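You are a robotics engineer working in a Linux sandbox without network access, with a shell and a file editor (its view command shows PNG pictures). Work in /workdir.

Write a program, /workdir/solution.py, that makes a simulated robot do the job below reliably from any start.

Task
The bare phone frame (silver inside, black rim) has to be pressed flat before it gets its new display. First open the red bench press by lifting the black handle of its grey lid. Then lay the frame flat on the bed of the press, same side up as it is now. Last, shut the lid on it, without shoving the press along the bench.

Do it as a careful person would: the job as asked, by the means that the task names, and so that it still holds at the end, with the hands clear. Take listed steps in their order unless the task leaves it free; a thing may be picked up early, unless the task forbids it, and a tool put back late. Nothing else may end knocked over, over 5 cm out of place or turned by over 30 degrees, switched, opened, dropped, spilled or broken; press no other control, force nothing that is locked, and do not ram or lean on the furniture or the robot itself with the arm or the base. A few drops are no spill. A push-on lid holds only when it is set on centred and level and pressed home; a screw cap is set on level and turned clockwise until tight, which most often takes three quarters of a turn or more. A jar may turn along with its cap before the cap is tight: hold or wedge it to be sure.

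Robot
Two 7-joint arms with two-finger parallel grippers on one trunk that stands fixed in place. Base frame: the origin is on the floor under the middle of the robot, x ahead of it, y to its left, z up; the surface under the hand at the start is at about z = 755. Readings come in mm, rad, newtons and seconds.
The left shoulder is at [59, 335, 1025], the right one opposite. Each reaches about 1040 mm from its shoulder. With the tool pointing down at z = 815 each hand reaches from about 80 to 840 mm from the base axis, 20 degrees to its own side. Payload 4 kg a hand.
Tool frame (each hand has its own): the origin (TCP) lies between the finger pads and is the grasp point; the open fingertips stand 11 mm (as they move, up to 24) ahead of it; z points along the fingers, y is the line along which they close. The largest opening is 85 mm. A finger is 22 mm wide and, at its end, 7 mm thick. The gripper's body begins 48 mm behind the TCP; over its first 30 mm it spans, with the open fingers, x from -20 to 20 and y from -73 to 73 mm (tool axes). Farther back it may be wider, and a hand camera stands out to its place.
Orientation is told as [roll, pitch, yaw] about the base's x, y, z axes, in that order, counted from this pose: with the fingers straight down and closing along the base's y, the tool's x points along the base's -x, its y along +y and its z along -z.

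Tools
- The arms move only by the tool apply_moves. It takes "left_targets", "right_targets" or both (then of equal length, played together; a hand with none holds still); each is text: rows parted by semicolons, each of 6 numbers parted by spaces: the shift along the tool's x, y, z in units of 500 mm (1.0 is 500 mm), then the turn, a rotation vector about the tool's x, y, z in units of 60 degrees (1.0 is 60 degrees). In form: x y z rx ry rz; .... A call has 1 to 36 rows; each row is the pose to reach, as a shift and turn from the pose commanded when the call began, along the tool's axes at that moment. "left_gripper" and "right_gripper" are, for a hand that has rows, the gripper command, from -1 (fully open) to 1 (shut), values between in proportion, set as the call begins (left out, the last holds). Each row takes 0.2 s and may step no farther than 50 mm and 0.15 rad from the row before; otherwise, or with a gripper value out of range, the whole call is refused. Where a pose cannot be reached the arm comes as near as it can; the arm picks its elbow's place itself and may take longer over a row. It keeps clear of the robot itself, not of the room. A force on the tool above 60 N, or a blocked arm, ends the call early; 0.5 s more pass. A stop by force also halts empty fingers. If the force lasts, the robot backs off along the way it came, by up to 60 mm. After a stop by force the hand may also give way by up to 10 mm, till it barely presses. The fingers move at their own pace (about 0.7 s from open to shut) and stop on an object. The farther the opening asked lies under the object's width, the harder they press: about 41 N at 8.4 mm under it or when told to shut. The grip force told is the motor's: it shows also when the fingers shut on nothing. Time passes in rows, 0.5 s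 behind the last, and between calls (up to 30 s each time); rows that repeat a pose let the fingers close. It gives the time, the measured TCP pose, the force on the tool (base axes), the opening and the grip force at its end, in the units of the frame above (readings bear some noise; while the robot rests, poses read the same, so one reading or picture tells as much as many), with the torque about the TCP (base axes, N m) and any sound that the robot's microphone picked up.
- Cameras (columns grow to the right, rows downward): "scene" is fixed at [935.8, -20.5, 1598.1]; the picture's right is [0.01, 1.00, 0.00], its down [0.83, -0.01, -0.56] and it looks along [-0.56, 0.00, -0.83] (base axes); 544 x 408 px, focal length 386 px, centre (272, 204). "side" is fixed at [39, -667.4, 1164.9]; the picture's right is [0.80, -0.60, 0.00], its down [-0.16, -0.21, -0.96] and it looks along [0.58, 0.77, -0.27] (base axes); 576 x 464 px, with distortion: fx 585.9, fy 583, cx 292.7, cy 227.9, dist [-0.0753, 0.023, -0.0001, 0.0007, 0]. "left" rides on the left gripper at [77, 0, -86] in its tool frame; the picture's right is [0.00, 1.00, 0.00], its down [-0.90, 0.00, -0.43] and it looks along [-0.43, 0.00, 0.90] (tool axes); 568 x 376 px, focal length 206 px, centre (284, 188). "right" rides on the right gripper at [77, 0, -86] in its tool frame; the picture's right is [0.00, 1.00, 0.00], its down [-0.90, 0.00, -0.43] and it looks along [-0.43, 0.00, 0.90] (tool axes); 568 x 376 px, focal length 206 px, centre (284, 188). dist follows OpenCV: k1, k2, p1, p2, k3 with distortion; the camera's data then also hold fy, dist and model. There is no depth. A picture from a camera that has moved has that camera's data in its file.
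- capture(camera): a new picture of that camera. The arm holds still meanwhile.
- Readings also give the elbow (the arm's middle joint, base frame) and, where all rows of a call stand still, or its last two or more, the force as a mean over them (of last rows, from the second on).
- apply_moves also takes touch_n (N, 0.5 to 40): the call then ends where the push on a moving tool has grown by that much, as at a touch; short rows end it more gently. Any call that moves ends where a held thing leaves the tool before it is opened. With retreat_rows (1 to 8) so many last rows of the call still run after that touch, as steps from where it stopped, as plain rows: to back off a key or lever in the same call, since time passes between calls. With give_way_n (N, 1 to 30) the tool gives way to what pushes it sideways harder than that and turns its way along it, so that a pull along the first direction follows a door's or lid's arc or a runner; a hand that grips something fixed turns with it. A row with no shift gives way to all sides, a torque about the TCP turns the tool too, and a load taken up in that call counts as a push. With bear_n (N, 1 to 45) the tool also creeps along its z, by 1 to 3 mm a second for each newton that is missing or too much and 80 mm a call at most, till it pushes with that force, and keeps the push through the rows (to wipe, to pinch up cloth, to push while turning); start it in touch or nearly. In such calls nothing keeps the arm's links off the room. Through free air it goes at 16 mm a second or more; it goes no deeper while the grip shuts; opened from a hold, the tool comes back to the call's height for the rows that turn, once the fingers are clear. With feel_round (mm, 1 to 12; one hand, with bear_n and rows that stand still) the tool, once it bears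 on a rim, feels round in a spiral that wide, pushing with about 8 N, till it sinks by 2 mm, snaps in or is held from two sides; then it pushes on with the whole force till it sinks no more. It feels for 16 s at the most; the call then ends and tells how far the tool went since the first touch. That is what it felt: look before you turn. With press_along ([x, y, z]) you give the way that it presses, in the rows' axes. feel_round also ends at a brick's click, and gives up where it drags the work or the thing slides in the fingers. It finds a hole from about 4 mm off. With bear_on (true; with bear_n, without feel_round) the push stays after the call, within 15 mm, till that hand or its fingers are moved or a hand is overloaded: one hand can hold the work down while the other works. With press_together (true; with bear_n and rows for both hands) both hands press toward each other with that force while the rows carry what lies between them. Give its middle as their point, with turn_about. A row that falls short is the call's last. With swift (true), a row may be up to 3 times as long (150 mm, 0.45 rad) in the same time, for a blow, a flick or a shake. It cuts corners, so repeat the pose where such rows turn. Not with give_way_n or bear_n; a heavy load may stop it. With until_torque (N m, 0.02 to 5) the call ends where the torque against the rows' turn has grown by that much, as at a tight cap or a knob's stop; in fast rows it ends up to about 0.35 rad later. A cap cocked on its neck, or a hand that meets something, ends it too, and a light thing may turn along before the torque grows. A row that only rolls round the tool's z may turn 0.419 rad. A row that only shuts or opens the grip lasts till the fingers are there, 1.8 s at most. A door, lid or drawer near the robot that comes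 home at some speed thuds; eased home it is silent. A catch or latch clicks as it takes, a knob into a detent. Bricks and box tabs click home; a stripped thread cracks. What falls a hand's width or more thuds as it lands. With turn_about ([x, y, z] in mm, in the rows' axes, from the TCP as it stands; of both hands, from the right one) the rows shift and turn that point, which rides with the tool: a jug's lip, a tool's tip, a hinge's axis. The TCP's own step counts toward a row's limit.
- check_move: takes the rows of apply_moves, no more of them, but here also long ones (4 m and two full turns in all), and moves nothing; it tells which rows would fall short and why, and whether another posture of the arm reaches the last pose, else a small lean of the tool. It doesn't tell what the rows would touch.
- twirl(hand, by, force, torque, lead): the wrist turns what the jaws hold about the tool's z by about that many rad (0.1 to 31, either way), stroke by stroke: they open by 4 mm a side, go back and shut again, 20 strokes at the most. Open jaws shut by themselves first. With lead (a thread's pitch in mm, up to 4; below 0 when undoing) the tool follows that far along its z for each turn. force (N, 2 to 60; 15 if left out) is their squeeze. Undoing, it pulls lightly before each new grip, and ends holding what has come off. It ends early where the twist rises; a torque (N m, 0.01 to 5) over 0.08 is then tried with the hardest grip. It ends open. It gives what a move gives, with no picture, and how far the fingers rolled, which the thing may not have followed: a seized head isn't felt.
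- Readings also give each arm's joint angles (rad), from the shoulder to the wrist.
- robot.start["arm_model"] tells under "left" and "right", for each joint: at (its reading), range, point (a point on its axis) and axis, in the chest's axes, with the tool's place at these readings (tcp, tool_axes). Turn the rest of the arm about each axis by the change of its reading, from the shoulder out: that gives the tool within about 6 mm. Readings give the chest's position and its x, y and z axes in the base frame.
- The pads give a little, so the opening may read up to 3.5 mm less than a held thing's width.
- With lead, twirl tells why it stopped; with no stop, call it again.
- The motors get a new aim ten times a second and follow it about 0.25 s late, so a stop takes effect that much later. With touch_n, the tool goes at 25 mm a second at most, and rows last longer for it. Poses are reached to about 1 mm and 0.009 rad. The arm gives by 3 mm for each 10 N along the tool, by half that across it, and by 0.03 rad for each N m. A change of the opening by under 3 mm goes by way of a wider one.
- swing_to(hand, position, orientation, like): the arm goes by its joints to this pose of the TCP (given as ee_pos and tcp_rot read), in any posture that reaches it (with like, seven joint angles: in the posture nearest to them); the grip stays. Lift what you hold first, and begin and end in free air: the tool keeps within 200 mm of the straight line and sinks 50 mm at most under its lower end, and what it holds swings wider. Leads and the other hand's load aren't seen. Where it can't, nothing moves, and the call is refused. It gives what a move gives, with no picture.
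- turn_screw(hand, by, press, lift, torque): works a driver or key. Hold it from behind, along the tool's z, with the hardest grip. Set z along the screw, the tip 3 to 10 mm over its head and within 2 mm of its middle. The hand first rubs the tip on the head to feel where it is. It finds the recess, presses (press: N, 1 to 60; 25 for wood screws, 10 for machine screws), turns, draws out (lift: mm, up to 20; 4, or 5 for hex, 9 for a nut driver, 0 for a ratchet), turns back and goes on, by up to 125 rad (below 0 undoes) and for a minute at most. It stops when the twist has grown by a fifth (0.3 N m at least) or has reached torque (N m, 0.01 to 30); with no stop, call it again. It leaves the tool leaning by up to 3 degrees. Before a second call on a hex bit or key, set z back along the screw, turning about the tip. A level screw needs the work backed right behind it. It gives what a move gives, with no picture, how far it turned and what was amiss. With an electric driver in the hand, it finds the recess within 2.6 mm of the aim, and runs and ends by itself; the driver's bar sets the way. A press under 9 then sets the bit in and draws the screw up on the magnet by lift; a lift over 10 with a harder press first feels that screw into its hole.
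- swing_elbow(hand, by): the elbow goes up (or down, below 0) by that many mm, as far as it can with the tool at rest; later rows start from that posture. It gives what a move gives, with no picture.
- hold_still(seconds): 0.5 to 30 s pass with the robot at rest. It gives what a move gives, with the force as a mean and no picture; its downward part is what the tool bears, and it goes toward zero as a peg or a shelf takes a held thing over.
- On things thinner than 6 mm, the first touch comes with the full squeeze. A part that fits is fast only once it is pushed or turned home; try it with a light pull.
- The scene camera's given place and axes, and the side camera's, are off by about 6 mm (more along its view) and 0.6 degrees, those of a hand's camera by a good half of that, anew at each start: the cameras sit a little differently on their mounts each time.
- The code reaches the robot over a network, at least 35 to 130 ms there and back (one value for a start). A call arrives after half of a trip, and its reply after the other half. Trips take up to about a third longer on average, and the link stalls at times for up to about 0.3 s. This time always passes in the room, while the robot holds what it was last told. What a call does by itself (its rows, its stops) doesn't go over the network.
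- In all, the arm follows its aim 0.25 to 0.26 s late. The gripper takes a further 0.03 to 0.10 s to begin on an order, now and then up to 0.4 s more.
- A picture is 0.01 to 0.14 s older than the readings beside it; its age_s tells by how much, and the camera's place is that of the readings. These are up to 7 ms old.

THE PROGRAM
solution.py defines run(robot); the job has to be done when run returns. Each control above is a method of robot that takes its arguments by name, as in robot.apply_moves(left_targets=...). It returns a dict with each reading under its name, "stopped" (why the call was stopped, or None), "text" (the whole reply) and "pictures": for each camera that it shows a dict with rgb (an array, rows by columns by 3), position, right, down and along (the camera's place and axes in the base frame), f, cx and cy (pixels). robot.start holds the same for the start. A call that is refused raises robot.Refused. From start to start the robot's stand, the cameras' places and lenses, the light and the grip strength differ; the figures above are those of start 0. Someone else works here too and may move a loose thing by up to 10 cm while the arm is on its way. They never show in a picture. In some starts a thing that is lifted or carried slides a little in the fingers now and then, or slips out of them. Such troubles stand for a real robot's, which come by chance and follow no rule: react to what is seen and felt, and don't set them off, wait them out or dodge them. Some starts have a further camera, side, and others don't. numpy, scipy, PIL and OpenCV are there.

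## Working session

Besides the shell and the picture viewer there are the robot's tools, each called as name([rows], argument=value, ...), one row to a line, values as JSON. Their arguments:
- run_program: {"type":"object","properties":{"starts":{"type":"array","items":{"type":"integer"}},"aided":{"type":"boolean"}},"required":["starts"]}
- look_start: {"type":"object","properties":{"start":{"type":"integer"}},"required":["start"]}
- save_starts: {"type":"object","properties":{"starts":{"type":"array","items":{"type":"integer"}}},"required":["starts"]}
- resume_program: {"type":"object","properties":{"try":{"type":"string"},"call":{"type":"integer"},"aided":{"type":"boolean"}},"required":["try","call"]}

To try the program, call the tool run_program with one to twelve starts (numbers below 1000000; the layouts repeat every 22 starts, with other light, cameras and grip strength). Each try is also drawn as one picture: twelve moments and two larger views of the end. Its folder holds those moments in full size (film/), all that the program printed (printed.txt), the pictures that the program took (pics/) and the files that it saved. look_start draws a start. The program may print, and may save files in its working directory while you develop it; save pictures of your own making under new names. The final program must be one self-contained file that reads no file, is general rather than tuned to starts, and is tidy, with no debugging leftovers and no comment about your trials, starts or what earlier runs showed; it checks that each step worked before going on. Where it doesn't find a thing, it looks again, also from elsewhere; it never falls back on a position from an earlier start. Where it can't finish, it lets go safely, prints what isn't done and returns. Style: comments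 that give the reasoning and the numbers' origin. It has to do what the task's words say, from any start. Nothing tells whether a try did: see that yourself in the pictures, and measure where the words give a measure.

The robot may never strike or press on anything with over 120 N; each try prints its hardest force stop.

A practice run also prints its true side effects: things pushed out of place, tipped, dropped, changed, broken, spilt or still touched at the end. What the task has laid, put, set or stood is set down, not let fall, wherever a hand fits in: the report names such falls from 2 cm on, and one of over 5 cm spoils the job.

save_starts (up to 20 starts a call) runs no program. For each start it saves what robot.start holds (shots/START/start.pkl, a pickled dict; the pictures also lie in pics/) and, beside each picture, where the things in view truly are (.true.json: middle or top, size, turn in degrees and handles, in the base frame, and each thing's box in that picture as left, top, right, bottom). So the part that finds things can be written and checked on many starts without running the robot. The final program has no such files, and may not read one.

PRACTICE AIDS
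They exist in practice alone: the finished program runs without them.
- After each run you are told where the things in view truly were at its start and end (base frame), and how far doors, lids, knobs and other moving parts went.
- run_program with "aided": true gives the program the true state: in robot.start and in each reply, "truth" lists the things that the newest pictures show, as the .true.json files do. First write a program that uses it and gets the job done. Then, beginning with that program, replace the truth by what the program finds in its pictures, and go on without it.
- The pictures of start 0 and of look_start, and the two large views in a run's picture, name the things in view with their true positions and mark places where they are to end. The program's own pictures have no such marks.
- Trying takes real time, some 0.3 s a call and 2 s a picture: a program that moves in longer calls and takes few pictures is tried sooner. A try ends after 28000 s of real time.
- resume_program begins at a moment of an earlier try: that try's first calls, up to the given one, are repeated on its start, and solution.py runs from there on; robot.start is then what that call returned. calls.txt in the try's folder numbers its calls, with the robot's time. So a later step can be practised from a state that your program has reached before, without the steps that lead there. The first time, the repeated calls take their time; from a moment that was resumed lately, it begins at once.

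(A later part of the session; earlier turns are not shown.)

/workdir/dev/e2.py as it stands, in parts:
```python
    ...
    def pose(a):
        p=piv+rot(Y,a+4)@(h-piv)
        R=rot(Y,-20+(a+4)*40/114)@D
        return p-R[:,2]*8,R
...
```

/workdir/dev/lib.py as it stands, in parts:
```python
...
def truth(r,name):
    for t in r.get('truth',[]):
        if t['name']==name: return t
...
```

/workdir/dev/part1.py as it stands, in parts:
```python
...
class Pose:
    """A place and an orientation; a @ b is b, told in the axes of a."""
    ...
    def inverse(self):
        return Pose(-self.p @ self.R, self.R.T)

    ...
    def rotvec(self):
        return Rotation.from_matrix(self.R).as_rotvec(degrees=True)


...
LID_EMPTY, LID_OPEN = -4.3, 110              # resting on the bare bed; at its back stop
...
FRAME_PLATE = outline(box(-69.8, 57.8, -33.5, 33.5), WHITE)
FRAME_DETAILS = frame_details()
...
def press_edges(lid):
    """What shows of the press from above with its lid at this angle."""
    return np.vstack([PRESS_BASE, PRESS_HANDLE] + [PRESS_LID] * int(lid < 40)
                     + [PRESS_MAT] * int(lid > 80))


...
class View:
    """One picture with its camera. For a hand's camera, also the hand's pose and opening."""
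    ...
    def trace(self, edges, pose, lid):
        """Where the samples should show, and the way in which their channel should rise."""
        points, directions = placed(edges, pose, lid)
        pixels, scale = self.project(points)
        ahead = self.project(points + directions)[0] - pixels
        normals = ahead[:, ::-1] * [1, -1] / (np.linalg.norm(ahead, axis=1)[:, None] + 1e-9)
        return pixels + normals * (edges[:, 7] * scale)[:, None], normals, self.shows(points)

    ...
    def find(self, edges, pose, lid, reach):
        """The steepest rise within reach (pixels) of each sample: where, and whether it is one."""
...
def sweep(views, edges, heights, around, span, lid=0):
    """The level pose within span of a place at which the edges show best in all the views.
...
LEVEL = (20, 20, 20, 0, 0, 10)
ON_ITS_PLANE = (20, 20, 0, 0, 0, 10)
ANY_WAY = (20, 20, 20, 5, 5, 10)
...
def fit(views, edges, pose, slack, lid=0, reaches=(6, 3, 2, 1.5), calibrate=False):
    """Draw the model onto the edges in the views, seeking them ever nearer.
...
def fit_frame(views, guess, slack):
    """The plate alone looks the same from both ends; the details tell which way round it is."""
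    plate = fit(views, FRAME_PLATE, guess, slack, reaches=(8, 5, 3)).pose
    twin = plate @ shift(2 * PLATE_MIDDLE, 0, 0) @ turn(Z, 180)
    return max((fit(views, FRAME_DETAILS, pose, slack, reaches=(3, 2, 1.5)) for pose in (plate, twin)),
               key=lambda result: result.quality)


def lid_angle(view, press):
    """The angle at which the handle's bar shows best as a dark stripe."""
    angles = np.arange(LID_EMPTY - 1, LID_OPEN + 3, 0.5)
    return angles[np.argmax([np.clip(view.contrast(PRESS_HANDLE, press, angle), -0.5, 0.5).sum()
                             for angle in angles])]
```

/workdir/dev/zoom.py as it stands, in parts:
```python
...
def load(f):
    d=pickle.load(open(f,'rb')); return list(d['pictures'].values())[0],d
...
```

```bash
cd /workdir; cat dev/lib.py; echo ------; cat dev/e2.py; echo -----; cat dev/t_coarse.py; echo ----; cat dev/mp.py; echo ---; cat dev/zoom.py; ls runs/006_start0
```

```text
import pickle, numpy as np, cv2
from scipy.spatial.transform import Rotation as Rot
R0=np.diag([-1.,1.,-1.])
def rot(ax,deg): return Rot.from_rotvec(np.array(ax,float)*np.radians(deg)).as_matrix()
X,Y,Z=np.eye(3)
class Arm:
    def __init__(s,robot,side):
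        s.robot,s.side=robot,side; s.r=robot.start; s.sync()
    def meas(s):
        return np.array(s.r[s.side+'_ee_pos']),Rot.from_euler('xyz',s.r[s.side+'_tcp_rot']).as_matrix()@R0
    def sync(s): s.p,s.R=s.meas()
    def rows(s,poses):
        return '; '.join(' '.join('%.6f'%v for v in np.r_[s.R.T@(p-s.p)/500,Rot.from_matrix(s.R.T@R).as_rotvec()/np.radians(60)]) for p,R in poses)
    def play(s,poses,width=None,**kw):
        for i in range(0,len(poses),36):
            ch=poses[i:i+36]
            a={s.side+'_targets':s.rows(ch)}
            if width is not None: a[s.side+'_gripper']=float(np.clip(1-2*width/85,-1,1))
            s.r=s.robot.apply_moves(**a,**kw)
            if s.r['stopped'] or 'out of reach' in s.r['text']:
                print('STOP',s.r['stopped'],[l for l in s.r['text'].split('\n') if 'reach' in l]); s.sync(); break
            s.p,s.R=ch[-1]
        return s.r
    def line(s,p,R=None,step=40,astep=0.13):
        p=np.array(p,float); R=s.R if R is None else R
        rv=Rot.from_matrix(s.R.T@R).as_rotvec()
        n=max(1,int(np.ceil(max(np.linalg.norm(p-s.p)/step,np.linalg.norm(rv)/astep))))
        return [(s.p+(p-s.p)*k/n,s.R@Rot.from_rotvec(rv*k/n).as_matrix()) for k in range(1,n+1)]
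    def go(s,p,R=None,step=40,width=None,**kw):
        R=s.R if R is None else R
        s.sync()
        return s.play(s.line(p,R,step),width,**kw)
    def grip(s,w,n=1): return s.play([(s.p,s.R)]*n,w)
    def show(s,tag=''):
        r=s.r;k=s.side
        print(tag,'t',r['time'],'cmd',s.p.round(1),'pos',r[k+'_ee_pos'],'rot',r[k+'_tcp_rot'],'F',r[k+'_force'],'T',r[k+'_wrist_torque'],'w',r[k+'_width'],r[k+'_grip_force'],'q',r[k+'_joint angles'])
def truth(r,name):
    for t in r.get('truth',[]):
        if t['name']==name: return t
N=[0]
def snap(robot,cam,tag):
    r=robot.capture(camera=cam)
    pickle.dump({k:(dict((c,dict(p)) for c,p in v.items()) if k=='pictures' else v) for k,v in dict(r).items()},open('s_%02d_%s_%s.pkl'%(N[0],tag,cam),'wb')); N[0]+=1
    return r
def tip(w): return 11+np.sqrt(57.5**2-(w/2-5.5)**2)-44
def snap(robot,cam,tag):
    r=robot.capture(camera=cam)
    pickle.dump({k:(dict((c,dict(p)) for c,p in v.items()) if k=='pictures' else v) for k,v in dict(r).items()},open('s_%02d_%s_%s.pkl'%(N[0],tag,cam),'wb')); N[0]+=1
    f=truth(r,'phone frame'); l=truth(r,'press lid')
    print('   snap',tag,f and (f['centre'],f['yaw'],f['tilt']),l and (l['pivot'],l['now']))
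    return r
------
def run(robot):
    L=Arm(robot,'left')
    lid=truth(robot.start,'press lid')
    piv=np.array(lid['pivot']); h=np.array(lid['handles'][0]); bed=piv+[-53,0,-18]
    D=rot(Z,90)@R0
    L.go(bed+[10,0,150],rot(Y,-10)@R0); snap(robot,'left','c0')
    L.go(bed+[0,40,140],D); snap(robot,'left','c1')
    L.go(bed+[0,80,110],rot(X,-40)@D); snap(robot,'left','c2')
    def pose(a):
        p=piv+rot(Y,a+4)@(h-piv)
        R=rot(Y,-20+(a+4)*40/114)@D
        return p-R[:,2]*8,R
    p,R=pose(-4)
    L.go(p-R[:,2]*60,R,width=35); L.show('pre'); snap(robot,'left','c3')
    L.go(p,R,step=10); L.show('at')
    L.grip(7.2,4); L.show('gripped')
    for a in range(15,111,19):
        L.play([pose(b) for b in np.linspace(a-19,a,6)[1:]]); L.show('a=%d'%a)
    L.grip(28,3); L.show('released')
    L.go(L.p-L.R[:,2]*30); L.show('back')
    L.go([piv[0]-20,piv[1]+60,960],rot(X,-20)@D,width=85); snap(robot,'left','open')
    r=snap(robot,'scene','fr'); fc=np.array(truth(r,'phone frame')['centre'])
    T=rot(X,-35)@D
    def at(pt,w,R=T): return np.array(pt)-tip(w)*R[:,2]+11*R[:,0]
    L.go(fc+[-60,80,130],T); snap(robot,'left','f0')
    L.go(fc+[0,30,60],T,width=80); r=snap(robot,'left','f1'); fc=np.array(truth(r,'phone frame')['centre'])
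    g=fc-[0,0,3]
    L.go(at(g+[0,0,12],80),step=20); L.show('above'); snap(robot,'left','f2')
    L.go(at(g+[0,0,-8],80),step=2,touch_n=3); L.show('touch'); print(L.r['text'][-600:]); print('expected',at(g,80))
    L.go(L.meas()[0]-(tip(68)-tip(80))*T[:,2]+[0,0,0.8]); L.show('backed')
    L.grip(0,1); L.show('grip'); snap(robot,'left','g0')
    L.go(L.p+[0,0,20],step=10); L.show('lift'); snap(robot,'left','g1')
    off=L.p-at(g+[0,0,20],68); print('off',off)
    L.go(at([g[0]-80,g[1],905],68),step=30); L.go(at([bed[0]-40,bed[1],905],68),step=30); L.show('over'); snap(robot,'left','g2')
    L.go(at(bed+[-22,0,12],68),step=20); L.show('low'); snap(robot,'left','g3'); snap(robot,'side','g3')
    L.go(at(bed+[-22,0,-5],68),step=2,touch_n=3); L.show('touch'); print('expected',at(bed,68))
    L.grip(77,3); L.show('open'); snap(robot,'side','g4')
    L.go(L.p+[0,0,15],step=10); L.go(L.p+[-10,30,50],step=30); snap(robot,'left','p0')
    L.grip(0,1)
    q=bed+[-22-35-7-8,0,1.5]
    L.go(q+[0,0,30]-24*D[:,2],D); L.go(q-24*D[:,2],step=10); L.show('push0'); snap(robot,'side','p1')
    L.go(bed+[-35-7,0,1.5]-24*D[:,2],step=4); L.show('push1'); snap(robot,'left','p2')
    L.go(L.p+[-8,0,10]); L.go(bed+[-30,60,110],rot(X,-30)@D,width=85); snap(robot,'left','p3')
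    p,R=pose(110)
    L.go([piv[0],piv[1],950],D,width=28); L.go(p-R[:,2]*30,R); L.go(p,R,step=10); L.show('at'); snap(robot,'left','h0')
    L.grip(7.2,4); L.show('gripped')
    for a in range(89,4,-21):
        L.play([pose(b) for b in np.linspace(a+21,a,6)[1:]]); L.show('a=%d'%a)
    L.play([pose(b) for b in np.linspace(4,-4,9)],touch_n=6); L.show('shut'); print(L.r['text'][-600:])
    L.grip(30,3); L.go(L.p-L.R[:,2]*50); L.go(bed+[0,80,110],rot(X,-40)@D,width=85); snap(robot,'left','e0'); snap(robot,'side','e1')
    L.grip(0,1)
    q=bed+[-46-7-10,30,-8]
    L.go(q+[0,0,120]-24*D[:,2],D); L.go(q-24*D[:,2])
    for k in range(7):
        L.play([(L.p+[3,0,0],L.R)]*2); L.show('shove')
    snap(robot,'side','e2'); L.go(L.p+[-20,0,0]);L.go(L.p+[0,0,100])
-----
import sys,pickle,json,glob,time; sys.path.insert(0,'dev')
from part1 import *
np.set_printoptions(suppress=True,precision=1,linewidth=200)
for s in map(int,sys.argv[1:]):
    d=pickle.load(open(f'shots/{s}/start.pkl','rb')); T={}
    for f in glob.glob(f'shots/{s}/pics/*.true.json'):
        for t in json.load(open(f))['things']: T[t['name']]=t
    V={k:View(p) for k,p in d['pictures'].items()}
    piv=np.array(T['press lid']['pivot']); fc=np.array(T['phone frame']['centre'])+[0,0,3]
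    out=[]
    for cams in (['scene','left','right'],['scene'],['left']):
        t=time.time(); vs=[V[c] for c in cams]
        p=sweep(vs,press_edges(-4),[792],(580,0),400,-4)
        f=sweep(vs,FRAME_PLATE,[761,780,799],(580,0),400)
        out.append('%s %d | %s %d'%((p.p-piv).round().astype(int),p.yaw,(f.at([-6,0,0])-fc+[0,6,0]).round().astype(int),f.yaw))
    print(s,' || '.join(out),round(time.time()-t,1),flush=True)
----
import sys,pickle,cv2,numpy as np,glob
out=sys.argv[1]; cols=int(sys.argv[2]); k=float(sys.argv[3])
ims=[]
for f in sys.argv[4:]:
    if f.endswith('.pkl'):
        d=pickle.load(open(f,'rb')); im=list(d['pictures'].values())[0]['rgb'][:,:,::-1].copy()
    else: im=cv2.imread(f)
    im=cv2.resize(im,None,fx=k,fy=k,interpolation=cv2.INTER_CUBIC if k>1 else cv2.INTER_AREA)
    cv2.putText(im,'/'.join(f.split('/')[-3:])[-40:],(5,16),0,0.5,(0,255,255),1); ims.append(im)
h=max(i.shape[0] for i in ims);w=max(i.shape[1] for i in ims)
ims=[cv2.copyMakeBorder(i,0,h-i.shape[0],0,w-i.shape[1],0) for i in ims]
while len(ims)%cols: ims.append(np.zeros_like(ims[0]))
cv2.imwrite(out,np.vstack([np.hstack(ims[i:i+cols]) for i in range(0,len(ims),cols)]))
---
import sys,pickle,cv2,numpy as np
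def load(f):
    d=pickle.load(open(f,'rb')); return list(d['pictures'].values())[0],d
def zoom(im,x0,y0,x1,y1,k):
    c=cv2.resize(im[y0:y1,x0:x1],None,fx=k,fy=k,interpolation=cv2.INTER_CUBIC)
    c=(255*(c/255.)**0.7).astype(np.uint8)
    for x in range((x0+9)//10*10,x1,10):
        X=int((x-x0+.5)*k); cv2.line(c,(X,0),(X,6),(0,255,255),1)
        if x%20==0: cv2.putText(c,str(x),(X-12,18),0,0.4,(0,255,255),1)
    for y in range((y0+9)//10*10,y1,10):
        Y=int((y-y0+.5)*k); cv2.line(c,(0,Y),(6,Y),(0,255,255),1)
        if y%20==0: cv2.putText(c,str(y),(8,Y+4),0,0.4,(0,255,255),1)
    return c
if __name__=='__main__':
    p,d=load(sys.argv[1]); cv2.imwrite(sys.argv[2],zoom(p['rgb'][:,:,::-1],*map(int,sys.argv[3:8])))
calls.txt
film
film.png
pics
printed.txt
s_00_c0_left.pkl
s_01_c1_left.pkl
s_02_c2_left.pkl
s_03_c3_left.pkl
s_04_open_left.pkl
s_05_fr_scene.pkl
s_06_f0_left.pkl
s_07_f1_left.pkl
s_08_f2_left.pkl
s_09_g0_left.pkl
s_10_g1_left.pkl
s_11_g2_left.pkl
s_12_g3_left.pkl
s_13_g3_side.pkl
s_14_g4_side.pkl
s_15_p0_left.pkl
s_16_p1_side.pkl
s_17_p2_left.pkl
s_18_p3_left.pkl
s_19_h0_left.pkl
s_20_e0_left.pkl
s_21_e1_side.pkl
s_22_e2_side.pkl
solution.py
```

```bash
cd /workdir; python dev/mp.py m1.png 4 0.8 runs/006_start0/s_*_left.pkl; cat runs/006_start0/printed.txt | cut -c1-260; python - <<'E'
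import pickle
d=pickle.load(open('runs/006_start0/s_00_c0_left.pkl','rb'))
print(d.keys()); print({k:v for k,v in d['pictures']['left'].items() if k!='rgb'}); 
for t in d['truth']: print(t)
E
```

```text
   snap c0 ([745.0, 20.0, 795.0], 90.0, 0) ([467.0, 10.0, 792.0], -4.0)
   snap c1 ([745.0, 20.0, 795.0], 90.0, 0) ([467.0, 10.0, 792.0], -4.0)
   snap c2 ([745.0, 20.0, 795.0], 90.0, 0) ([467.0, 10.0, 792.0], -4.0)
pre t 9.8 cmd [359.7  10.  887.9] pos [359.8, 10.3, 888.8] rot [-0.344, 0.004, 1.571] F [-0.2, -1.0, -0.5] T [0.02, -0.02, 0.02] w 34.8 0.0 q [1.114, 0.394, 0.127, 2.012, 0.435, 0.59, 0.223]
   snap c3 ([745.0, 20.0, 795.0], 90.0, 0) ([467.0, 10.0, 792.0], -4.0)
at t 11.9 cmd [380.3  10.  831.5] pos [380.9, 10.1, 830.8] rot [-0.351, 0.0, 1.571] F [0.3, -0.1, 1.1] T [0.0, 0.01, 0.01] w 34.8 0.0 q [1.108, 0.539, 0.182, 2.039, 0.499, 0.414, 0.166]
gripped t 13.5 cmd [380.3  10.  831.5] pos [379.6, 9.9, 830.7] rot [-0.351, 0.0, 1.569] F [-2.1, 0.0, 0.3] T [0.05, 0.01, -0.08] w 9.6 11.8 q [1.112, 0.538, 0.182, 2.04, 0.499, 0.412, 0.166]
a=15 t 15.1 cmd [396.1  10.  857.4] pos [392.8, 10.1, 855.1] rot [-0.229, 0.0, 1.562] F [-6.0, -2.2, -4.1] T [0.0, 0.05, 0.01] w 9.6 11.5 q [0.864, 0.511, -0.023, 1.906, 0.332, 0.602, 0.435]
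a=34 t 16.7 cmd [419.6  10.  876.9] pos [414.8, 9.9, 876.4] rot [-0.108, -0.003, 1.564] F [-9.3, 1.8, 2.0] T [-0.08, 0.17, -0.14] w 9.6 11.7 q [0.696, 0.541, -0.126, 1.735, 0.201, 0.806, 0.642]
a=53 t 18.3 cmd [448.1  10.  887.9] pos [446.9, 10.0, 890.5] rot [0.005, 0.004, 1.56] F [-6.1, 1.1, 4.2] T [-0.04, 0.12, -0.21] w 9.6 11.7 q [0.572, 0.616, -0.18, 1.538, 0.115, 1.002, 0.798]
a=72 t 19.9 cmd [478.7  10.  889.2] pos [479.2, 9.7, 891.4] rot [0.115, 0.007, 1.562] F [-2.7, -0.5, 4.6] T [-0.12, 0.09, -0.28] w 9.9 11.3 q [0.496, 0.728, -0.206, 1.325, 0.065, 1.187, 0.897]
a=91 t 21.6 cmd [508.   10.  880.7] pos [510.0, 9.7, 881.3] rot [0.234, 0.003, 1.565] F [0.8, 1.5, 1.8] T [-0.19, 0.06, -0.24] w 9.9 12.0 q [0.45, 0.878, -0.216, 1.08, 0.031, 1.389, 0.962]
a=110 t 23.2 cmd [533.1  10.  863.2] pos [532.0, 9.8, 864.9] rot [0.353, 0.002, 1.562] F [-2.6, 0.7, 2.9] T [-0.1, 0.09, -0.25] w 9.9 11.4 q [0.428, 1.04, -0.223, 0.82, 0.005, 1.593, 1.009]
released t 25.0 cmd [533.1  10.  863.2] pos [532.0, 9.8, 865.0] rot [0.354, 0.005, 1.565] F [-0.2, 0.0, 0.8] T [0.0, -0.02, 0.01] w 28.5 0.1 q [0.424, 1.038, -0.225, 0.824, 0.003, 1.592, 1.007]
back t 25.8 cmd [543.4  10.  891.4] pos [544.2, 10.4, 890.1] rot [0.346, -0.003, 1.576] F [0.7, -0.1, 1.0] T [0.02, 0.05, 0.02] w 28.5 0.1 q [0.429, 1.047, -0.218, 0.717, 0.007, 1.682, 0.997]
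   snap open ([745.0, 20.0, 795.0], 90.0, 0) ([467.0, 10.0, 792.0], 110.0)
   snap fr ([745.0, 20.0, 795.0], 90.0, 0) ([467.0, 10.0, 792.0], 110.0)
   snap f0 ([745.0, 20.0, 795.0], 90.0, 0) ([467.0, 10.0, 792.0], 110.0)
   snap f1 ([745.0, 20.0, 795.0], 90.0, 0) ([467.0, 10.0, 792.0], 110.0)
above t 32.8 cmd [745.   18.4 821. ] pos [746.1, 19.7, 820.3] rot [0.0, 0.606, 1.571] F [-0.5, 0.6, 0.0] T [-0.02, 0.0, -0.01] w 79.8 0.1 q [0.093, 1.265, -0.396, 0.611, -0.236, 1.171, 1.456]
   snap f2 ([745.0, 20.0, 795.0], 90.0, 0) ([467.0, 10.0, 792.0], 110.0)
STOP stopped in row 9 (left hand): the force on the tool changed by as much as was asked; the commanded pose now lies on the row's line, as far along as the tool got []
touch t 35.4 cmd [745.   19.7 808.7] pos [745.0, 19.7, 808.7] rot [0.0, 0.606, 1.571] F [-0.4, -0.7, 0.6] T [0.03, 0.03, 0.0] w 80.5 0.3 q [0.091, 1.276, -0.398, 0.628, -0.234, 1.148, 1.466]
: [420.4, -186.4, 1115.5]
right_tcp_rot: [0.0, 0.0, 0.0]
right_force: [0.2, -0.4, -0.1]
right_wrist_torque: [0.02, -0.01, 0.02]
right_width: 85.1
right_grip_force: 0.1
right_joint angles: [-0.374, 0.323, -1.056, 1.415, 0.279, 1.562, 2.48]
right_elbow: [177.5, -384.5, 1426.2]
left joints allow a turn about the tool's z of: [1.745, -4.712]
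chest position: [0.1, -0.1, 1024.9]
chest axes: [[1.0, 0.0, 0.0], [0.0, 1.0, 0.0], [0.0, 0.0, 1.0]]
stopped in row 9 (left hand): the force on the tool changed by as much as was asked; the commanded pose now lies on the row's line, as far along as the tool got
expected [745.          18.44582119 808.95831738]
backed t 36.2 cmd [745.   22.  812.7] pos [745.0, 22.8, 811.6] rot [0.0, 0.606, 1.571] F [0.0, 0.1, -0.2] T [0.0, 0.02, -0.01] w 80.2 0.1 q [0.084, 1.269, -0.4, 0.634, -0.236, 1.15, 1.47]
grip t 37.7 cmd [745.   22.  812.7] pos [744.7, 22.6, 812.1] rot [0.0, 0.609, 1.571] F [0.0, 0.8, 0.0] T [-0.03, 0.01, 0.01] w 70.4 40.3 q [0.082, 1.269, -0.401, 0.634, -0.236, 1.15, 1.471]
   snap g0 ([745.0, 20.0, 795.0], 90.0, 0) ([467.0, 10.0, 792.0], 110.0)
lift t 39.0 cmd [745.   22.  832.7] pos [744.3, 21.8, 832.2] rot [-0.002, 0.609, 1.569] F [-0.1, -0.8, -0.4] T [-0.02, 0.0, -0.01] w 70.4 40.6 q [0.087, 1.246, -0.401, 0.621, -0.236, 1.18, 1.452]
   snap g1 ([744.0, 19.0, 815.0], 90.0, 0) ([467.0, 10.0, 792.0], 110.0)
off [0.         1.25417881 0.54168262]
over t 43.4 cmd [374.   10.7 925.2] pos [373.1, 10.8, 927.0] rot [0.003, 0.604, 1.576] F [-0.1, 0.3, -0.6] T [-0.02, 0.02, 0.02] w 70.4 40.2 q [-0.129, 0.449, -0.737, 2.079, -0.522, 0.461, 1.497]
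   snap g2 ([373.0, 9.0, 910.0], 90.0, 0) ([467.0, 10.0, 792.0], 110.0)
low t 45.5 cmd [392.   10.7 806.2] pos [393.4, 10.4, 806.2] rot [0.0, 0.609, 1.567] F [0.2, -0.1, -0.2] T [0.02, -0.03, -0.01] w 70.4 40.2 q [-0.108, 0.822, -0.737, 2.124, -0.447, 0.108, 1.634]
   snap g3 ([394.0, 8.0, 789.0], 90.0, 0) ([467.0, 10.0, 792.0], 110.0)
   snap g3 ([394.0, 8.0, 789.0], 90.0, 0) ([467.0, 10.0, 792.0], 110.0)
STOP stopped in row 8 (left hand): the force on the tool changed by as much as was asked; the commanded pose now lies on the row's line, as far along as the tool got []
touch t 47.8 cmd [392.6  11.3 795.1] pos [392.6, 11.3, 795.1] rot [0.0, 0.611, 1.567] F [0.5, 1.0, -0.1] T [0.01, -0.02, 0.0] w 70.4 40.3 q [-0.113, 0.859, -0.74, 2.129, -0.435, 0.075, 1.644]
expected [414.          10.70569167 794.18574691]
open t 49.2 cmd [392.6  11.3 795.1] pos [392.8, 12.4, 795.3] rot [0.0, 0.611, 1.567] F [1.2, 0.3, -1.4] T [0.0, -0.02, -0.01] w 77.5 0.0 q [-0.115, 0.859, -0.74, 2.129, -0.433, 0.077, 1.644]
   snap g4 ([393.0, 10.0, 778.0], 90.0, 0) ([467.0, 10.0, 792.0], 110.0)
   snap p0 ([393.0, 10.0, 778.0], 90.0, 0) ([467.0, 10.0, 792.0], 110.0)
push0 t 56.0 cmd [342.   10.  799.5] pos [342.6, 10.8, 799.7] rot [0.002, -0.002, 1.573] F [0.3, 0.2, 0.1] T [-0.01, -0.02, 0.02] w 0.0 32.2 q [0.841, 0.625, -0.003, 1.902, 0.003, 0.618, 0.723]
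   snap p1 ([393.0, 10.0, 778.0], 90.0, 0) ([467.0, 10.0, 792.0], 110.0)
push1 t 58.4 cmd [372.   10.  799.5] pos [371.9, 9.8, 799.0] rot [0.002, -0.002, 1.573] F [1.5, 0.2, 1.0] T [0.01, 0.02, -0.02] w 0.0 32.8 q [0.789, 0.656, -0.009, 1.834, 0.009, 0.654, 0.764]
   snap p2 ([413.0, 10.0, 778.0], 90.0, 0) ([467.0, 10.0, 792.0], 110.0)
   snap p3 ([413.0, 10.0, 778.0], 90.0, 0) ([467.0, 10.0, 792.0], 110.0)
at t 65.3 cmd [533.1  10.  863.2] pos [532.5, 10.1, 862.8] rot [0.353, -0.002, 1.571] F [-0.3, -0.4, 0.2] T [-0.02, 0.01, 0.03] w 28.1 0.0 q [0.428, 1.042, -0.223, 0.822, 0.007, 1.59, 1.0]
   snap h0 ([413.0, 10.0, 778.0], 90.0, 0) ([467.0, 10.0, 792.0], 110.0)
gripped t 67.1 cmd [533.1  10.  863.2] pos [531.5, 9.8, 863.3] rot [0.354, 0.002, 1.562] F [-2.4, 1.7, 1.8] T [-0.04, -0.03, -0.27] w 9.7 13.2 q [0.428, 1.042, -0.225, 0.824, 0.007, 1.59, 1.007]
a=89 t 68.7 cmd [505.1  10.  882. ] pos [504.5, 10.1, 881.6] rot [0.225, 0.005, 1.56] F [1.3, -3.0, 0.4] T [0.03, -0.05, -0.29] w 9.7 13.0 q [0.464, 0.855, -0.194, 1.117, 0.017, 1.361, 0.97]
a=68 t 70.3 cmd [472.2  10.  889.7] pos [469.7, 10.0, 889.1] rot [0.098, 0.0, 1.566] F [-3.2, 0.2, -1.9] T [0.03, 0.0, -0.31] w 10.2 13.3 q [0.527, 0.703, -0.178, 1.377, 0.061, 1.147, 0.88]
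a=47 t 71.9 cmd [438.7  10.  885.4] pos [436.3, 10.1, 884.1] rot [-0.032, -0.002, 1.562] F [-0.9, -2.5, -6.4] T [0.0, -0.01, -0.26] w 9.6 12.9 q [0.62, 0.59, -0.148, 1.606, 0.131, 0.934, 0.759]
a=26 t 73.5 cmd [408.9  10.  869.6] pos [407.8, 10.1, 868.9] rot [-0.156, -0.005, 1.566] F [-2.5, 0.1, -6.4] T [0.1, 0.0, -0.24] w 9.6 13.1 q [0.759, 0.525, -0.082, 1.798, 0.237, 0.73, 0.578]
a=5 t 75.2 cmd [386.7  10.  844.4] pos [386.4, 10.2, 844.9] rot [-0.286, 0.0, 1.567] F [-1.2, -1.3, -7.4] T [0.08, -0.03, -0.14] w 9.6 13.7 q [0.97, 0.513, 0.061, 1.97, 0.403, 0.517, 0.318]
STOP stopped in row 9 (left hand): the force on the tool changed by as much as was asked; the commanded pose now lies on the row's line, as far along as the tool got []
shut t 77.5 cmd [381.8  10.1 837. ] pos [381.8, 10.1, 837.0] rot [-0.33, 0.004, 1.566] F [3.3, -1.0, -5.2] T [0.08, -0.06, -0.07] w 9.6 13.1 q [1.059, 0.522, 0.136, 2.021, 0.469, 0.445, 0.216]
, 1115.4]
right_tcp_rot: [0.0, 0.0, 0.0]
right_force: [0.2, 0.1, -0.2]
right_wrist_torque: [0.03, 0.01, 0.0]
right_width: 85.1
right_grip_force: 0.0
right_joint angles: [-0.374, 0.323, -1.056, 1.415, 0.279, 1.562, 2.48]
right_elbow: [177.5, -384.5, 1426.2]
left joints allow a turn about the tool's z of: [3.491, -3.665]
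chest position: [0.2, -0.1, 1024.9]
chest axes: [[1.0, 0.0, -0.0001], [0.0, 1.0, 0.0], [0.0001, 0.0, 1.0]]
heard: thud
stopped in row 9 (left hand): the force on the tool changed by as much as was asked; the commanded pose now lies on the row's line, as far along as the tool got
   snap e0 ([413.0, 10.0, 778.0], 90.0, 0) ([467.0, 10.0, 792.0], -0.3)
   snap e1 ([413.0, 10.0, 778.0], 90.0, 0) ([467.0, 10.0, 792.0], -0.3)
STOP stopped in row 4 (left hand): the force on the tool passed its limit at 60 N (the readings are from after the stop); the commanded pose is now the measured one []
shove t 88.8 cmd [354.2  37.2 806.3] pos [351.3, 37.3, 806.5] rot [-0.047, 0.017, 1.557] F [-6.3, 1.2, 5.9] T [-0.06, -0.32, -0.06] w 0.2 0.2 q [0.6, 0.595, -0.279, 1.986, 0.337, 0.56, 0.469]
shove t 89.8 cmd [357.2  37.2 806.3] pos [351.7, 37.4, 806.5] rot [-0.047, 0.018, 1.555] F [-10.8, 1.6, 7.0] T [-0.13, -0.49, -0.01] w 0.2 0.1 q [0.6, 0.595, -0.279, 1.984, 0.339, 0.56, 0.471]
shove t 90.8 cmd [360.2  37.2 806.3] pos [351.6, 37.4, 806.1] rot [-0.049, 0.018, 1.552] F [-16.7, 2.2, 6.3] T [-0.16, -0.62, -0.04] w 0.2 0.1 q [0.602, 0.595, -0.278, 1.986, 0.34, 0.559, 0.471]
shove t 91.8 cmd [363.2  37.2 806.3] pos [351.7, 37.4, 806.1] rot [-0.051, 0.016, 1.55] F [-22.4, 4.6, 8.6] T [-0.2, -0.83, -0.03] w 0.2 0.1 q [0.604, 0.595, -0.278, 1.986, 0.342, 0.559, 0.471]
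shove t 92.8 cmd [366.2  37.2 806.3] pos [351.9, 37.5, 806.0] rot [-0.054, 0.016, 1.546] F [-26.8, 2.2, 9.6] T [-0.16, -0.97, -0.11] w 0.2 0.0 q [0.606, 0.595, -0.274, 1.988, 0.347, 0.555, 0.469]
shove t 93.8 cmd [369.2  37.2 806.3] pos [352.8, 37.7, 806.5] rot [-0.056, 0.015, 1.544] F [-29.5, 3.5, 12.4] T [-0.18, -1.05, -0.17] w 0.2 0.0 q [0.606, 0.593, -0.274, 1.986, 0.347, 0.557, 0.471]
shove t 94.8 cmd [372.2  37.2 806.3] pos [355.2, 38.2, 807.3] rot [-0.059, 0.014, 1.541] F [-32.0, 4.1, 14.9] T [-0.08, -1.19, -0.23] w 0.2 0.1 q [0.604, 0.593, -0.272, 1.983, 0.351, 0.559, 0.475]
   snap e2 ([415.0, 10.0, 778.0], 90.0, 0) ([469.0, 10.0, 792.0], -0.3)
dict_keys(['stopped', 'text', 'taken', 'truth', 'pictures'])
{'position': array([331.5,  10.9, 996.2]), 'right': array([-0.0012,  1.    , -0.0034]), 'down': array([0.8139, 0.0029, 0.5809]), 'along': array([ 0.5809, -0.0021, -0.8139]), 'f': 206.1, 'cx': 284.0, 'cy': 188.0, 'age_s': 0.033}
{'name': 'press lid', 'centre': [420.0, 10.0, 790.0], 'handles': [[383.0, 10.0, 824.0]], 'moves': 'turns', 'axis': [0.0, 1.0, 0.0], 'pivot': [467.0, 10.0, 792.0], 'now': -4.0, 'shut_open': [0.0, 110.0]}
{'name': 'phone frame', 'centre': [745.0, 20.0, 795.0], 'size': [154.0, 70.0, 6.0], 'yaw': 90.0, 'tilt': 0, 'foot_top_z': [792.0, 798.0]}
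{'name': 'press bed', 'top': [414.0, 10.0, 774.0], 'size': [176.0, 84.0], 'yaw': 90.0}
{'name': 'bonding press', 'centre': [413.0, 10.0, 777.0], 'size': [200.0, 124.0, 44.0], 'yaw': -90.0, 'tilt': 0, 'foot_top_z': [755.0, 799.0]}
{'name': 'blue glue brush', 'centre': [555.0, -19.0, 763.0], 'size': [137.0, 7.0, 7.0], 'yaw': 92.0, 'tilt': 1, 'foot_top_z': [759.0, 768.0]}
{'name': 'steel tweezers', 'centre': [573.0, 110.0, 763.0], 'size': [120.0, 4.0, 7.0], 'yaw': 86.0, 'tilt': 0, 'foot_top_z': [760.0, 767.0]}
{'name': 'tweezer arm', 'centre': [576.0, 99.0, 763.0], 'moves': 'turns', 'axis': [0.0, 0.0, 1.0], 'pivot': [571.0, 50.0, 763.0], 'now': -0.0, 'shut_open': [0.0, 4.0]}
{'name': 'steel screw dish', 'centre': [577.0, -150.0, 768.0], 'size': [68.0, 66.0, 15.0], 'yaw': 90.0, 'tilt': 0, 'foot_top_z': [760.0, 775.0]}
{'name': 'glue tin', 'centre': [575.0, -235.0, 769.0], 'size': [50.0, 50.0, 18.0], 'yaw': -90.0, 'tilt': 0, 'foot_top_z': [760.0, 778.0]}
{'name': 'small black battery', 'centre': [717.0, -150.0, 762.0], 'size': [30.0, 75.0, 5.0], 'yaw': 82.0, 'tilt': 0, 'foot_top_z': [760.0, 765.0]}
{'name': 'laptop lid', 'centre': [779.0, 67.0, 788.0], 'handles': [[907.0, 56.0, 788.0]], 'moves': 'turns', 'axis': [-0.09, -1.0, 0.0], 'pivot': [658.0, 78.0, 786.0], 'now': -0.0, 'shut_open': [0.0, 130.0]}
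{'name': 'grey laptop', 'centre': [779.0, 67.0, 771.0], 'size': [377.0, 256.0, 22.0], 'yaw': 85.0, 'tilt': 0, 'foot_top_z': [760.0, 783.0]}
{'name': 'tape roll', 'centre': [712.0, -205.0, 770.0], 'size': [62.0, 62.0, 20.0], 'yaw': 90.0, 'tilt': 0, 'foot_top_z': [760.0, 780.0]}
{'name': 'spray head', 'centre': [801.0, -205.0, 884.0], 'size': [90.0, 32.0, 223.0], 'yaw': 128.0, 'tilt': 0, 'foot_top_z': [772.0, 995.0]}
{'name': 'spray trigger', 'centre': [815.0, -222.0, 952.0], 'handles': [[818.0, -227.0, 943.0]], 'moves': 'turns', 'axis': [0.79, 0.62, 0.0], 'pivot': [811.0, -217.0, 975.0], 'now': -0.0, 'shut_open': [0.0, 22.0]}
{'name': 'glass cleaner bottle', 'centre': [790.0, -190.0, 856.0], 'size': [83.0, 53.0, 186.0], 'yaw': 128.0, 'tilt': 0, 'foot_top_z': [763.0, 949.0]}
```

View /workdir/m1.png

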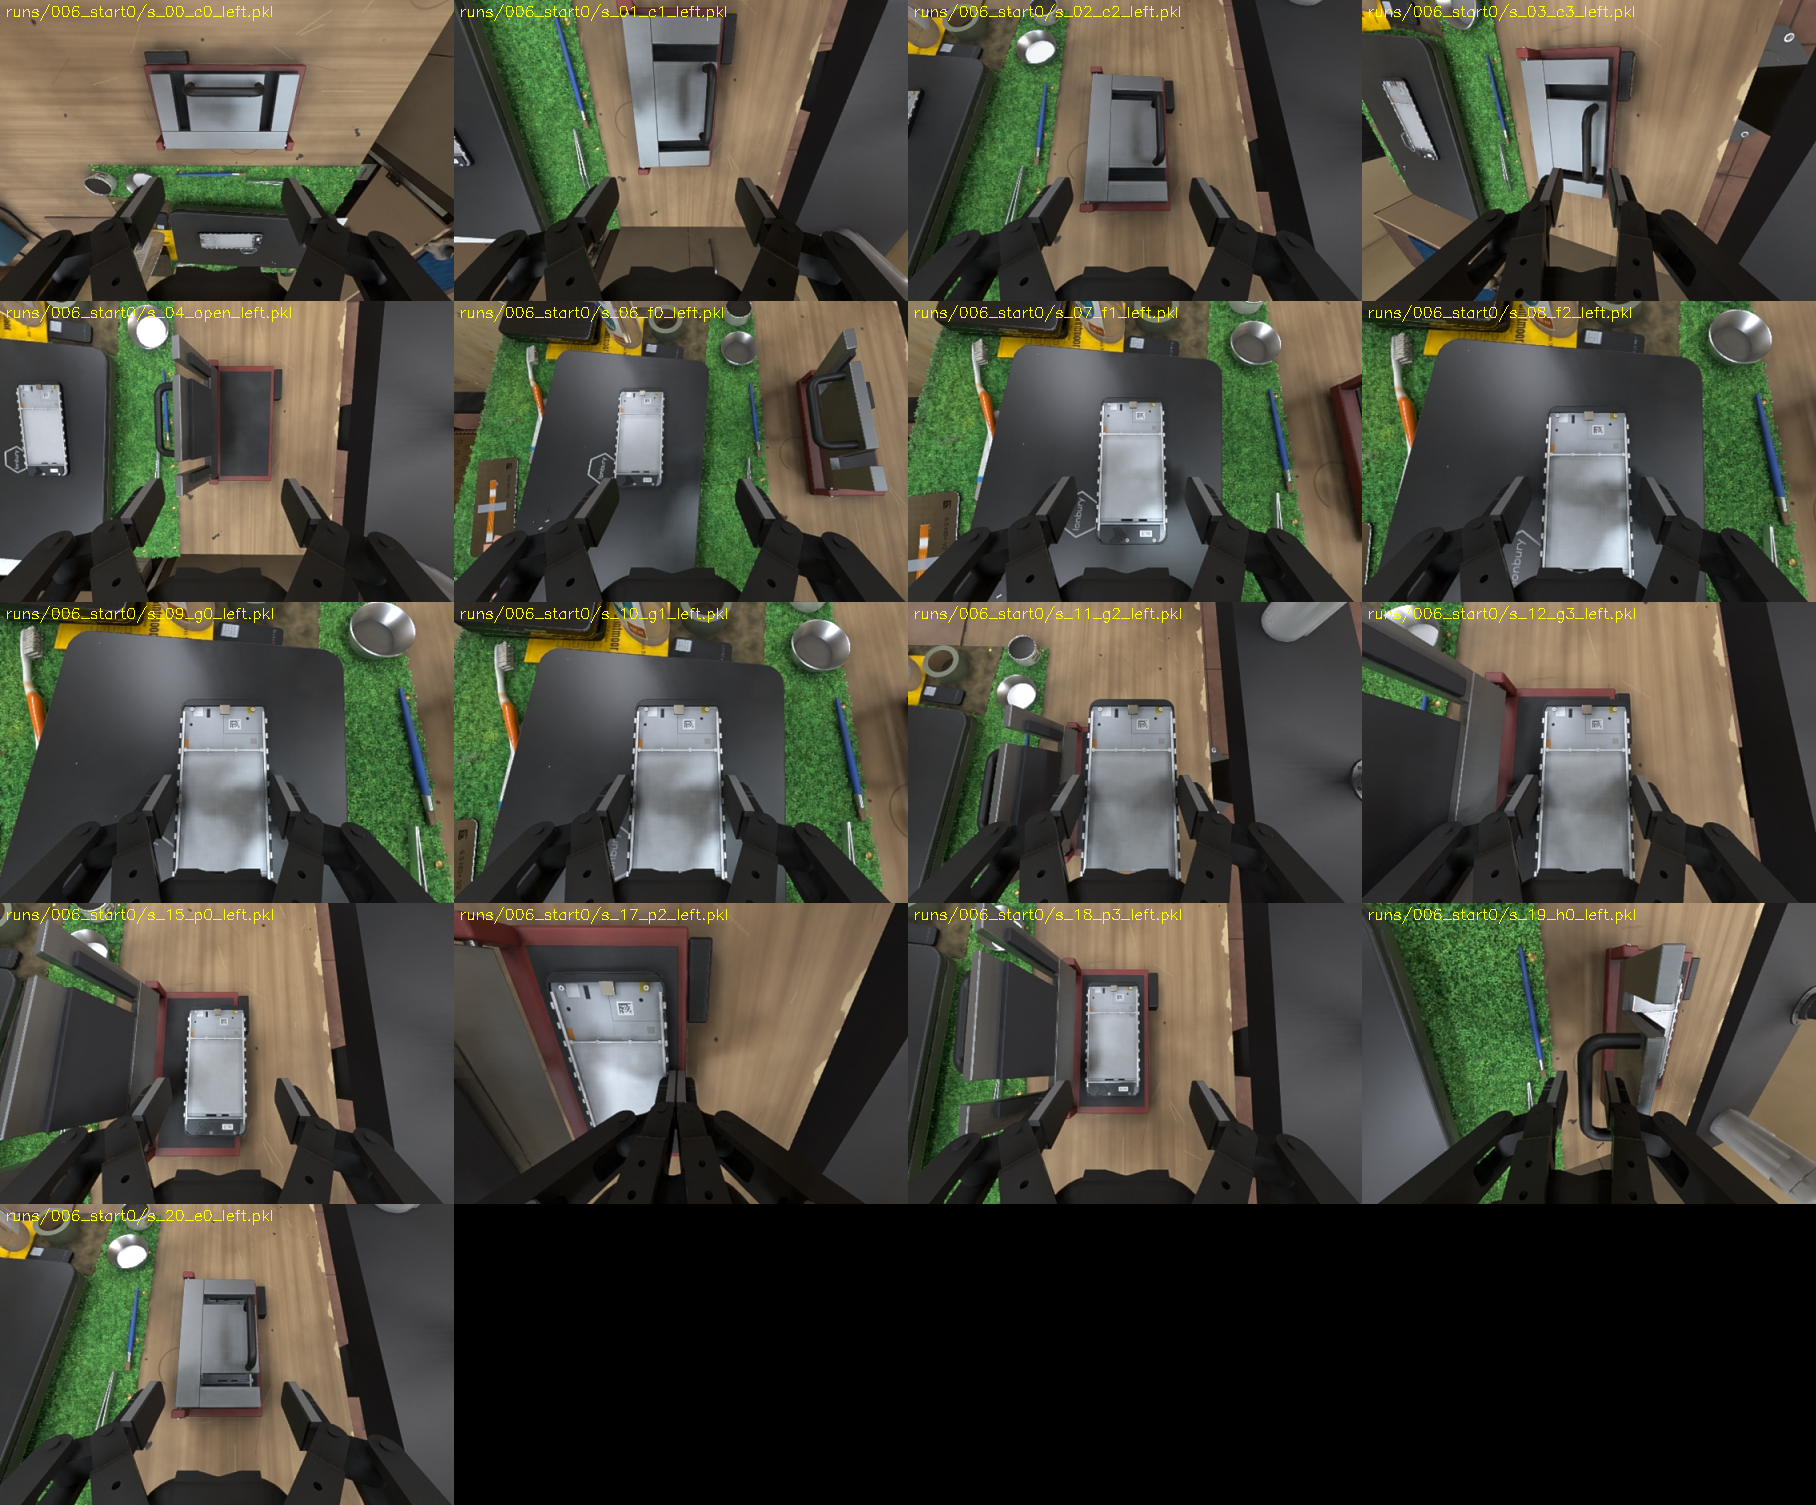

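```bash
cd /workdir; cat > dev/t_fine.py <<'E'
import sys,pickle,glob,time; sys.path.insert(0,'dev')
from part1 import *
np.set_printoptions(suppress=True,precision=1,linewidth=200)
A=np.column_stack([[0,1,0],[-.902,0,-.431],[-.431,0,.902]])
CAM=Pose((77,0,-86),Rotation.from_matrix(A).as_matrix())
def V(tag,w,mount=Pose(),run='006'):
    d=pickle.load(open(glob.glob(f'runs/{run}_start0/s_*_{tag}_left.pkl')[0],'rb')); p=d['pictures']['left']
    v=View(p,mount); v.tool=v.told@CAM.inverse(); v.opening=w; v.rgb=p['rgb']; v.truth={t['name']:t for t in d['truth']}; return v
def draw(v,edges,pose,lid,k=2):
    im=cv2.resize(v.rgb[:,:,::-1],None,fx=k,fy=k,interpolation=cv2.INTER_CUBIC).copy()
    px,n,seen=v.trace(edges,pose,lid); sp,_,found,_=v.find(edges,pose,lid,1.5)
    for p,s,f in zip(px,seen,found):
        cv2.circle(im,tuple(int(x) for x in (p+.5)*k),1,(0,255,0) if f else (0,0,255) if s else (255,0,0),-1)
    return im
def sh(tag,f,t0=None): print(tag,f.pose.p,'yaw %.1f tilt %.1f lid %.1f q %.2f'%(f.pose.yaw,f.pose.tilt,f.lid,f.quality),'mount',f.mount.p,f.mount.rotvec.round(2),'' if t0 is None else '%.2fs'%(time.time()-t0))
if __name__=='__main__':
    ims=[]
    vs=[V('c0',85),V('c1',85),V('c2',85)]
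    for v in vs:
        t=time.time(); g=sweep([v],press_edges(-4),[792],(470,0),120,-4); print('sweep',g.p,g.yaw,time.time()-t)
        f=fit([v],press_edges(-4),g,ON_ITS_PLANE,LID_EMPTY,reaches=(8,5,3,2,1.5)); sh('single',f,t)
    t=time.time(); f=fit(vs,press_edges(-4),g,LEVEL,LID_EMPTY,reaches=(8,5,3,2,1.5),calibrate=True); sh('cal',f,t)
    M=f.mount; P=f.pose
    ims+=[draw(v,press_edges(-4),f.pose,f.lid) for v in vs]
    for tag,w,lid in (('c3',35,-4),('open',85,110),('p0',77,110),('p3',85,110),('h0',28,110),('e0',85,0),('g2',70,110),('f0',85,110)):
        v=V(tag,w,M); a=lid_angle(v,P); t=time.time()
        f=fit([v],press_edges(lid),P,ON_ITS_PLANE,lid); sh(tag+' lid_angle %.1f'%a,f,t); ims.append(draw(v,press_edges(lid),f.pose,f.lid))
    ims.append(ims[-1]*0)
    cv2.imwrite('m1.png',cv2.resize(np.vstack([np.hstack(ims[i:i+3]) for i in range(0,12,3)]),None,fx=.6,fy=.6,interpolation=cv2.INTER_AREA))
    ims=[]
    for tags in (['open'],['f0'],['f0','f1'],['f1'],['f0','f1','f2'],['f2'],['g0'],['g1'],['g2'],['g3'],['p0'],['p2'],['p3']):
        vs=[V(t,{'o':85,'f':80,'g':70,'p':0 if t=='p2' else 80}[t[0]],M) for t in tags]; tr=np.array(vs[0].truth['phone frame']['centre'])+[0,0,3]
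        t=time.time(); g=sweep(vs[:1],FRAME_PLATE,[tr[2]],tr+[20,20,0],120)
        f=fit_frame(vs,g,LEVEL if tags[0][0]!='g' else ANY_WAY); print(tags,'true',tr,'sweep',g.p-tr,g.yaw,'err',f.pose.p-tr,end=' '); sh('',f,t)
        ims.append(draw(vs[-1],FRAME_DETAILS,f.pose,0))
    cv2.imwrite('m2.png',cv2.resize(np.vstack([np.hstack(ims[i:i+3]) for i in range(0,12,3)]),None,fx=.6,fy=.6,interpolation=cv2.INTER_AREA))
E
python dev/t_fine.py
```

```text
sweep [466.   8. 792.] 0.0 0.22356796264648438
single [465.6   7.3 792. ] yaw 0.1 tilt 0.0 lid -3.9 q 0.85 mount [0. 0. 0.] [0. 0. 0.] 0.34s
sweep [470.   8. 792.] 0.0 0.22279071807861328
single [469.5   8.5 792. ] yaw 0.1 tilt 0.0 lid -3.4 q 0.84 mount [0. 0. 0.] [0. 0. 0.] 0.34s
sweep [470.  12. 792.] 0.0 0.2256145477294922
single [469.2   9.6 792. ] yaw -0.3 tilt 0.0 lid -3.4 q 0.68 mount [0. 0. 0.] [0. 0. 0.] 0.36s
cal [467.    9.7 792.4] yaw -0.1 tilt 0.0 lid -4.6 q 0.85 mount [3.1 0.7 2.2] [ 0.1 -0.1  0.1] 0.40s
c3 lid_angle -3.8 [466.7   9.7 792.4] yaw -0.2 tilt 0.0 lid -4.1 q 0.86 mount [3.1 0.7 2.2] [ 0.1 -0.1  0.1] 0.10s
open lid_angle 107.7 [467.5   9.7 792.4] yaw -0.2 tilt 0.0 lid 108.2 q 1.00 mount [3.1 0.7 2.2] [ 0.1 -0.1  0.1] 0.08s
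p0 lid_angle 27.2 [467.6   9.4 792.4] yaw -0.1 tilt 0.0 lid 103.0 q 0.33 mount [3.1 0.7 2.2] [ 0.1 -0.1  0.1] 0.20s
p3 lid_angle 37.7 [467.6   9.6 792.4] yaw -0.2 tilt 0.0 lid 108.2 q 0.81 mount [3.1 0.7 2.2] [ 0.1 -0.1  0.1] 0.17s
h0 lid_angle 48.2 [467.3   9.6 792.4] yaw -0.4 tilt 0.0 lid 109.3 q 0.24 mount [3.1 0.7 2.2] [ 0.1 -0.1  0.1] 0.06s
e0 lid_angle 0.7 [467.1   9.6 792.4] yaw -0.1 tilt 0.0 lid -0.7 q 0.82 mount [3.1 0.7 2.2] [ 0.1 -0.1  0.1] 0.06s
g2 lid_angle 109.7 [468.4   8.7 792.4] yaw -0.8 tilt 0.0 lid 102.0 q 0.05 mount [3.1 0.7 2.2] [ 0.1 -0.1  0.1] 0.10s
f0 lid_angle 110.7 [459.3  10.7 792.4] yaw -0.2 tilt 0.0 lid 114.2 q 0.39 mount [3.1 0.7 2.2] [ 0.1 -0.1  0.1] 0.12s
['open'] true [745.  20. 798.] sweep [ 0. -4.  0.] 89.99999999999999 err [-5.1 -0.9  2.8]  [739.9  19.1 800.8] yaw 89.6 tilt 0.0 lid 0.0 q 0.91 mount [3.1 0.7 2.2] [ 0.1 -0.1  0.1] 0.17s
['f0'] true [745.  20. 798.] sweep [ 0. -4.  0.] 89.99999999999999 err [-1.2  0.9  1.2]  [743.8  20.9 799.2] yaw 89.8 tilt 0.0 lid 0.0 q 0.64 mount [3.1 0.7 2.2] [ 0.1 -0.1  0.1] 0.17s
['f0', 'f1'] true [745.  20. 798.] sweep [ 0. -4.  0.] 89.99999999999999 err [-0.7  0.2 -0.1]  [744.3  20.2 797.9] yaw 89.8 tilt 0.0 lid 0.0 q 0.92 mount [3.1 0.7 2.2] [ 0.1 -0.1  0.1] 0.24s
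['f1'] true [745.  20. 798.] sweep [0. 0. 0.] 89.99999999999999 err [-0.7  0.2 -0.1]  [744.3  20.2 797.9] yaw 89.8 tilt 0.0 lid 0.0 q 1.00 mount [3.1 0.7 2.2] [ 0.1 -0.1  0.1] 0.16s
['f0', 'f1', 'f2'] true [745.  20. 798.] sweep [ 0. -4.  0.] 89.99999999999999 err [-0.5  0.1  0. ]  [744.5  20.1 798. ] yaw 90.0 tilt 0.0 lid 0.0 q 0.94 mount [3.1 0.7 2.2] [ 0.1 -0.1  0.1] 0.30s
['f2'] true [745.  20. 798.] sweep [ 0. -4.  0.] 89.99999999999999 err [-0.1 -0.   0.2]  [744.9  20.  798.2] yaw 89.8 tilt 0.0 lid 0.0 q 1.00 mount [3.1 0.7 2.2] [ 0.1 -0.1  0.1] 0.18s
['g0'] true [745.  20. 798.] sweep [ 0. -4.  0.] 89.99999999999999 err [-0.3 -0.3  0.1]  [744.7  19.7 798.1] yaw 89.8 tilt 0.7 lid 0.0 q 0.96 mount [3.1 0.7 2.2] [ 0.1 -0.1  0.1] 0.25s
['g1'] true [744.  19. 818.] sweep [ 0. -4.  0.] 89.99999999999999 err [0.6 0.1 0. ]  [744.6  19.1 818. ] yaw 89.8 tilt 0.8 lid 0.0 q 1.00 mount [3.1 0.7 2.2] [ 0.1 -0.1  0.1] 0.23s
['g2'] true [373.   9. 913.] sweep [ 0. -4.  0.] 89.99999999999999 err [ 0.2 -0.8 -0.3]  [373.2   8.2 912.7] yaw 90.0 tilt 1.0 lid 0.0 q 1.00 mount [3.1 0.7 2.2] [ 0.1 -0.1  0.1] 0.25s
['g3'] true [394.   8. 792.] sweep [ 0. -4.  0.] 89.99999999999999 err [-0.4 -0.1 -0.3]  [393.6   7.9 791.7] yaw 89.6 tilt 0.8 lid 0.0 q 1.00 mount [3.1 0.7 2.2] [ 0.1 -0.1  0.1] 0.29s
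['p0'] true [393.  10. 781.] sweep [ 0. -4.  0.] 89.99999999999999 err [-0.5 -0.5  0.8]  [392.5   9.5 781.8] yaw 89.5 tilt 0.0 lid 0.0 q 1.00 mount [3.1 0.7 2.2] [ 0.1 -0.1  0.1] 0.18s
['p2'] true [413.  10. 781.] sweep [ 4. -4.  0.] 89.99999999999999 err [-0.6 -1.5 -0.2]  [412.4   8.5 780.8] yaw 90.3 tilt 0.0 lid 0.0 q 0.70 mount [3.1 0.7 2.2] [ 0.1 -0.1  0.1] 0.24s
['p3'] true [413.  10. 781.] sweep [ 0. -4.  0.] 89.99999999999999 err [-0.2  0.1  1. ]  [412.8  10.1 782. ] yaw 90.3 tilt 0.0 lid 0.0 q 1.00 mount [3.1 0.7 2.2] [ 0.1 -0.1  0.1] 0.16s
```

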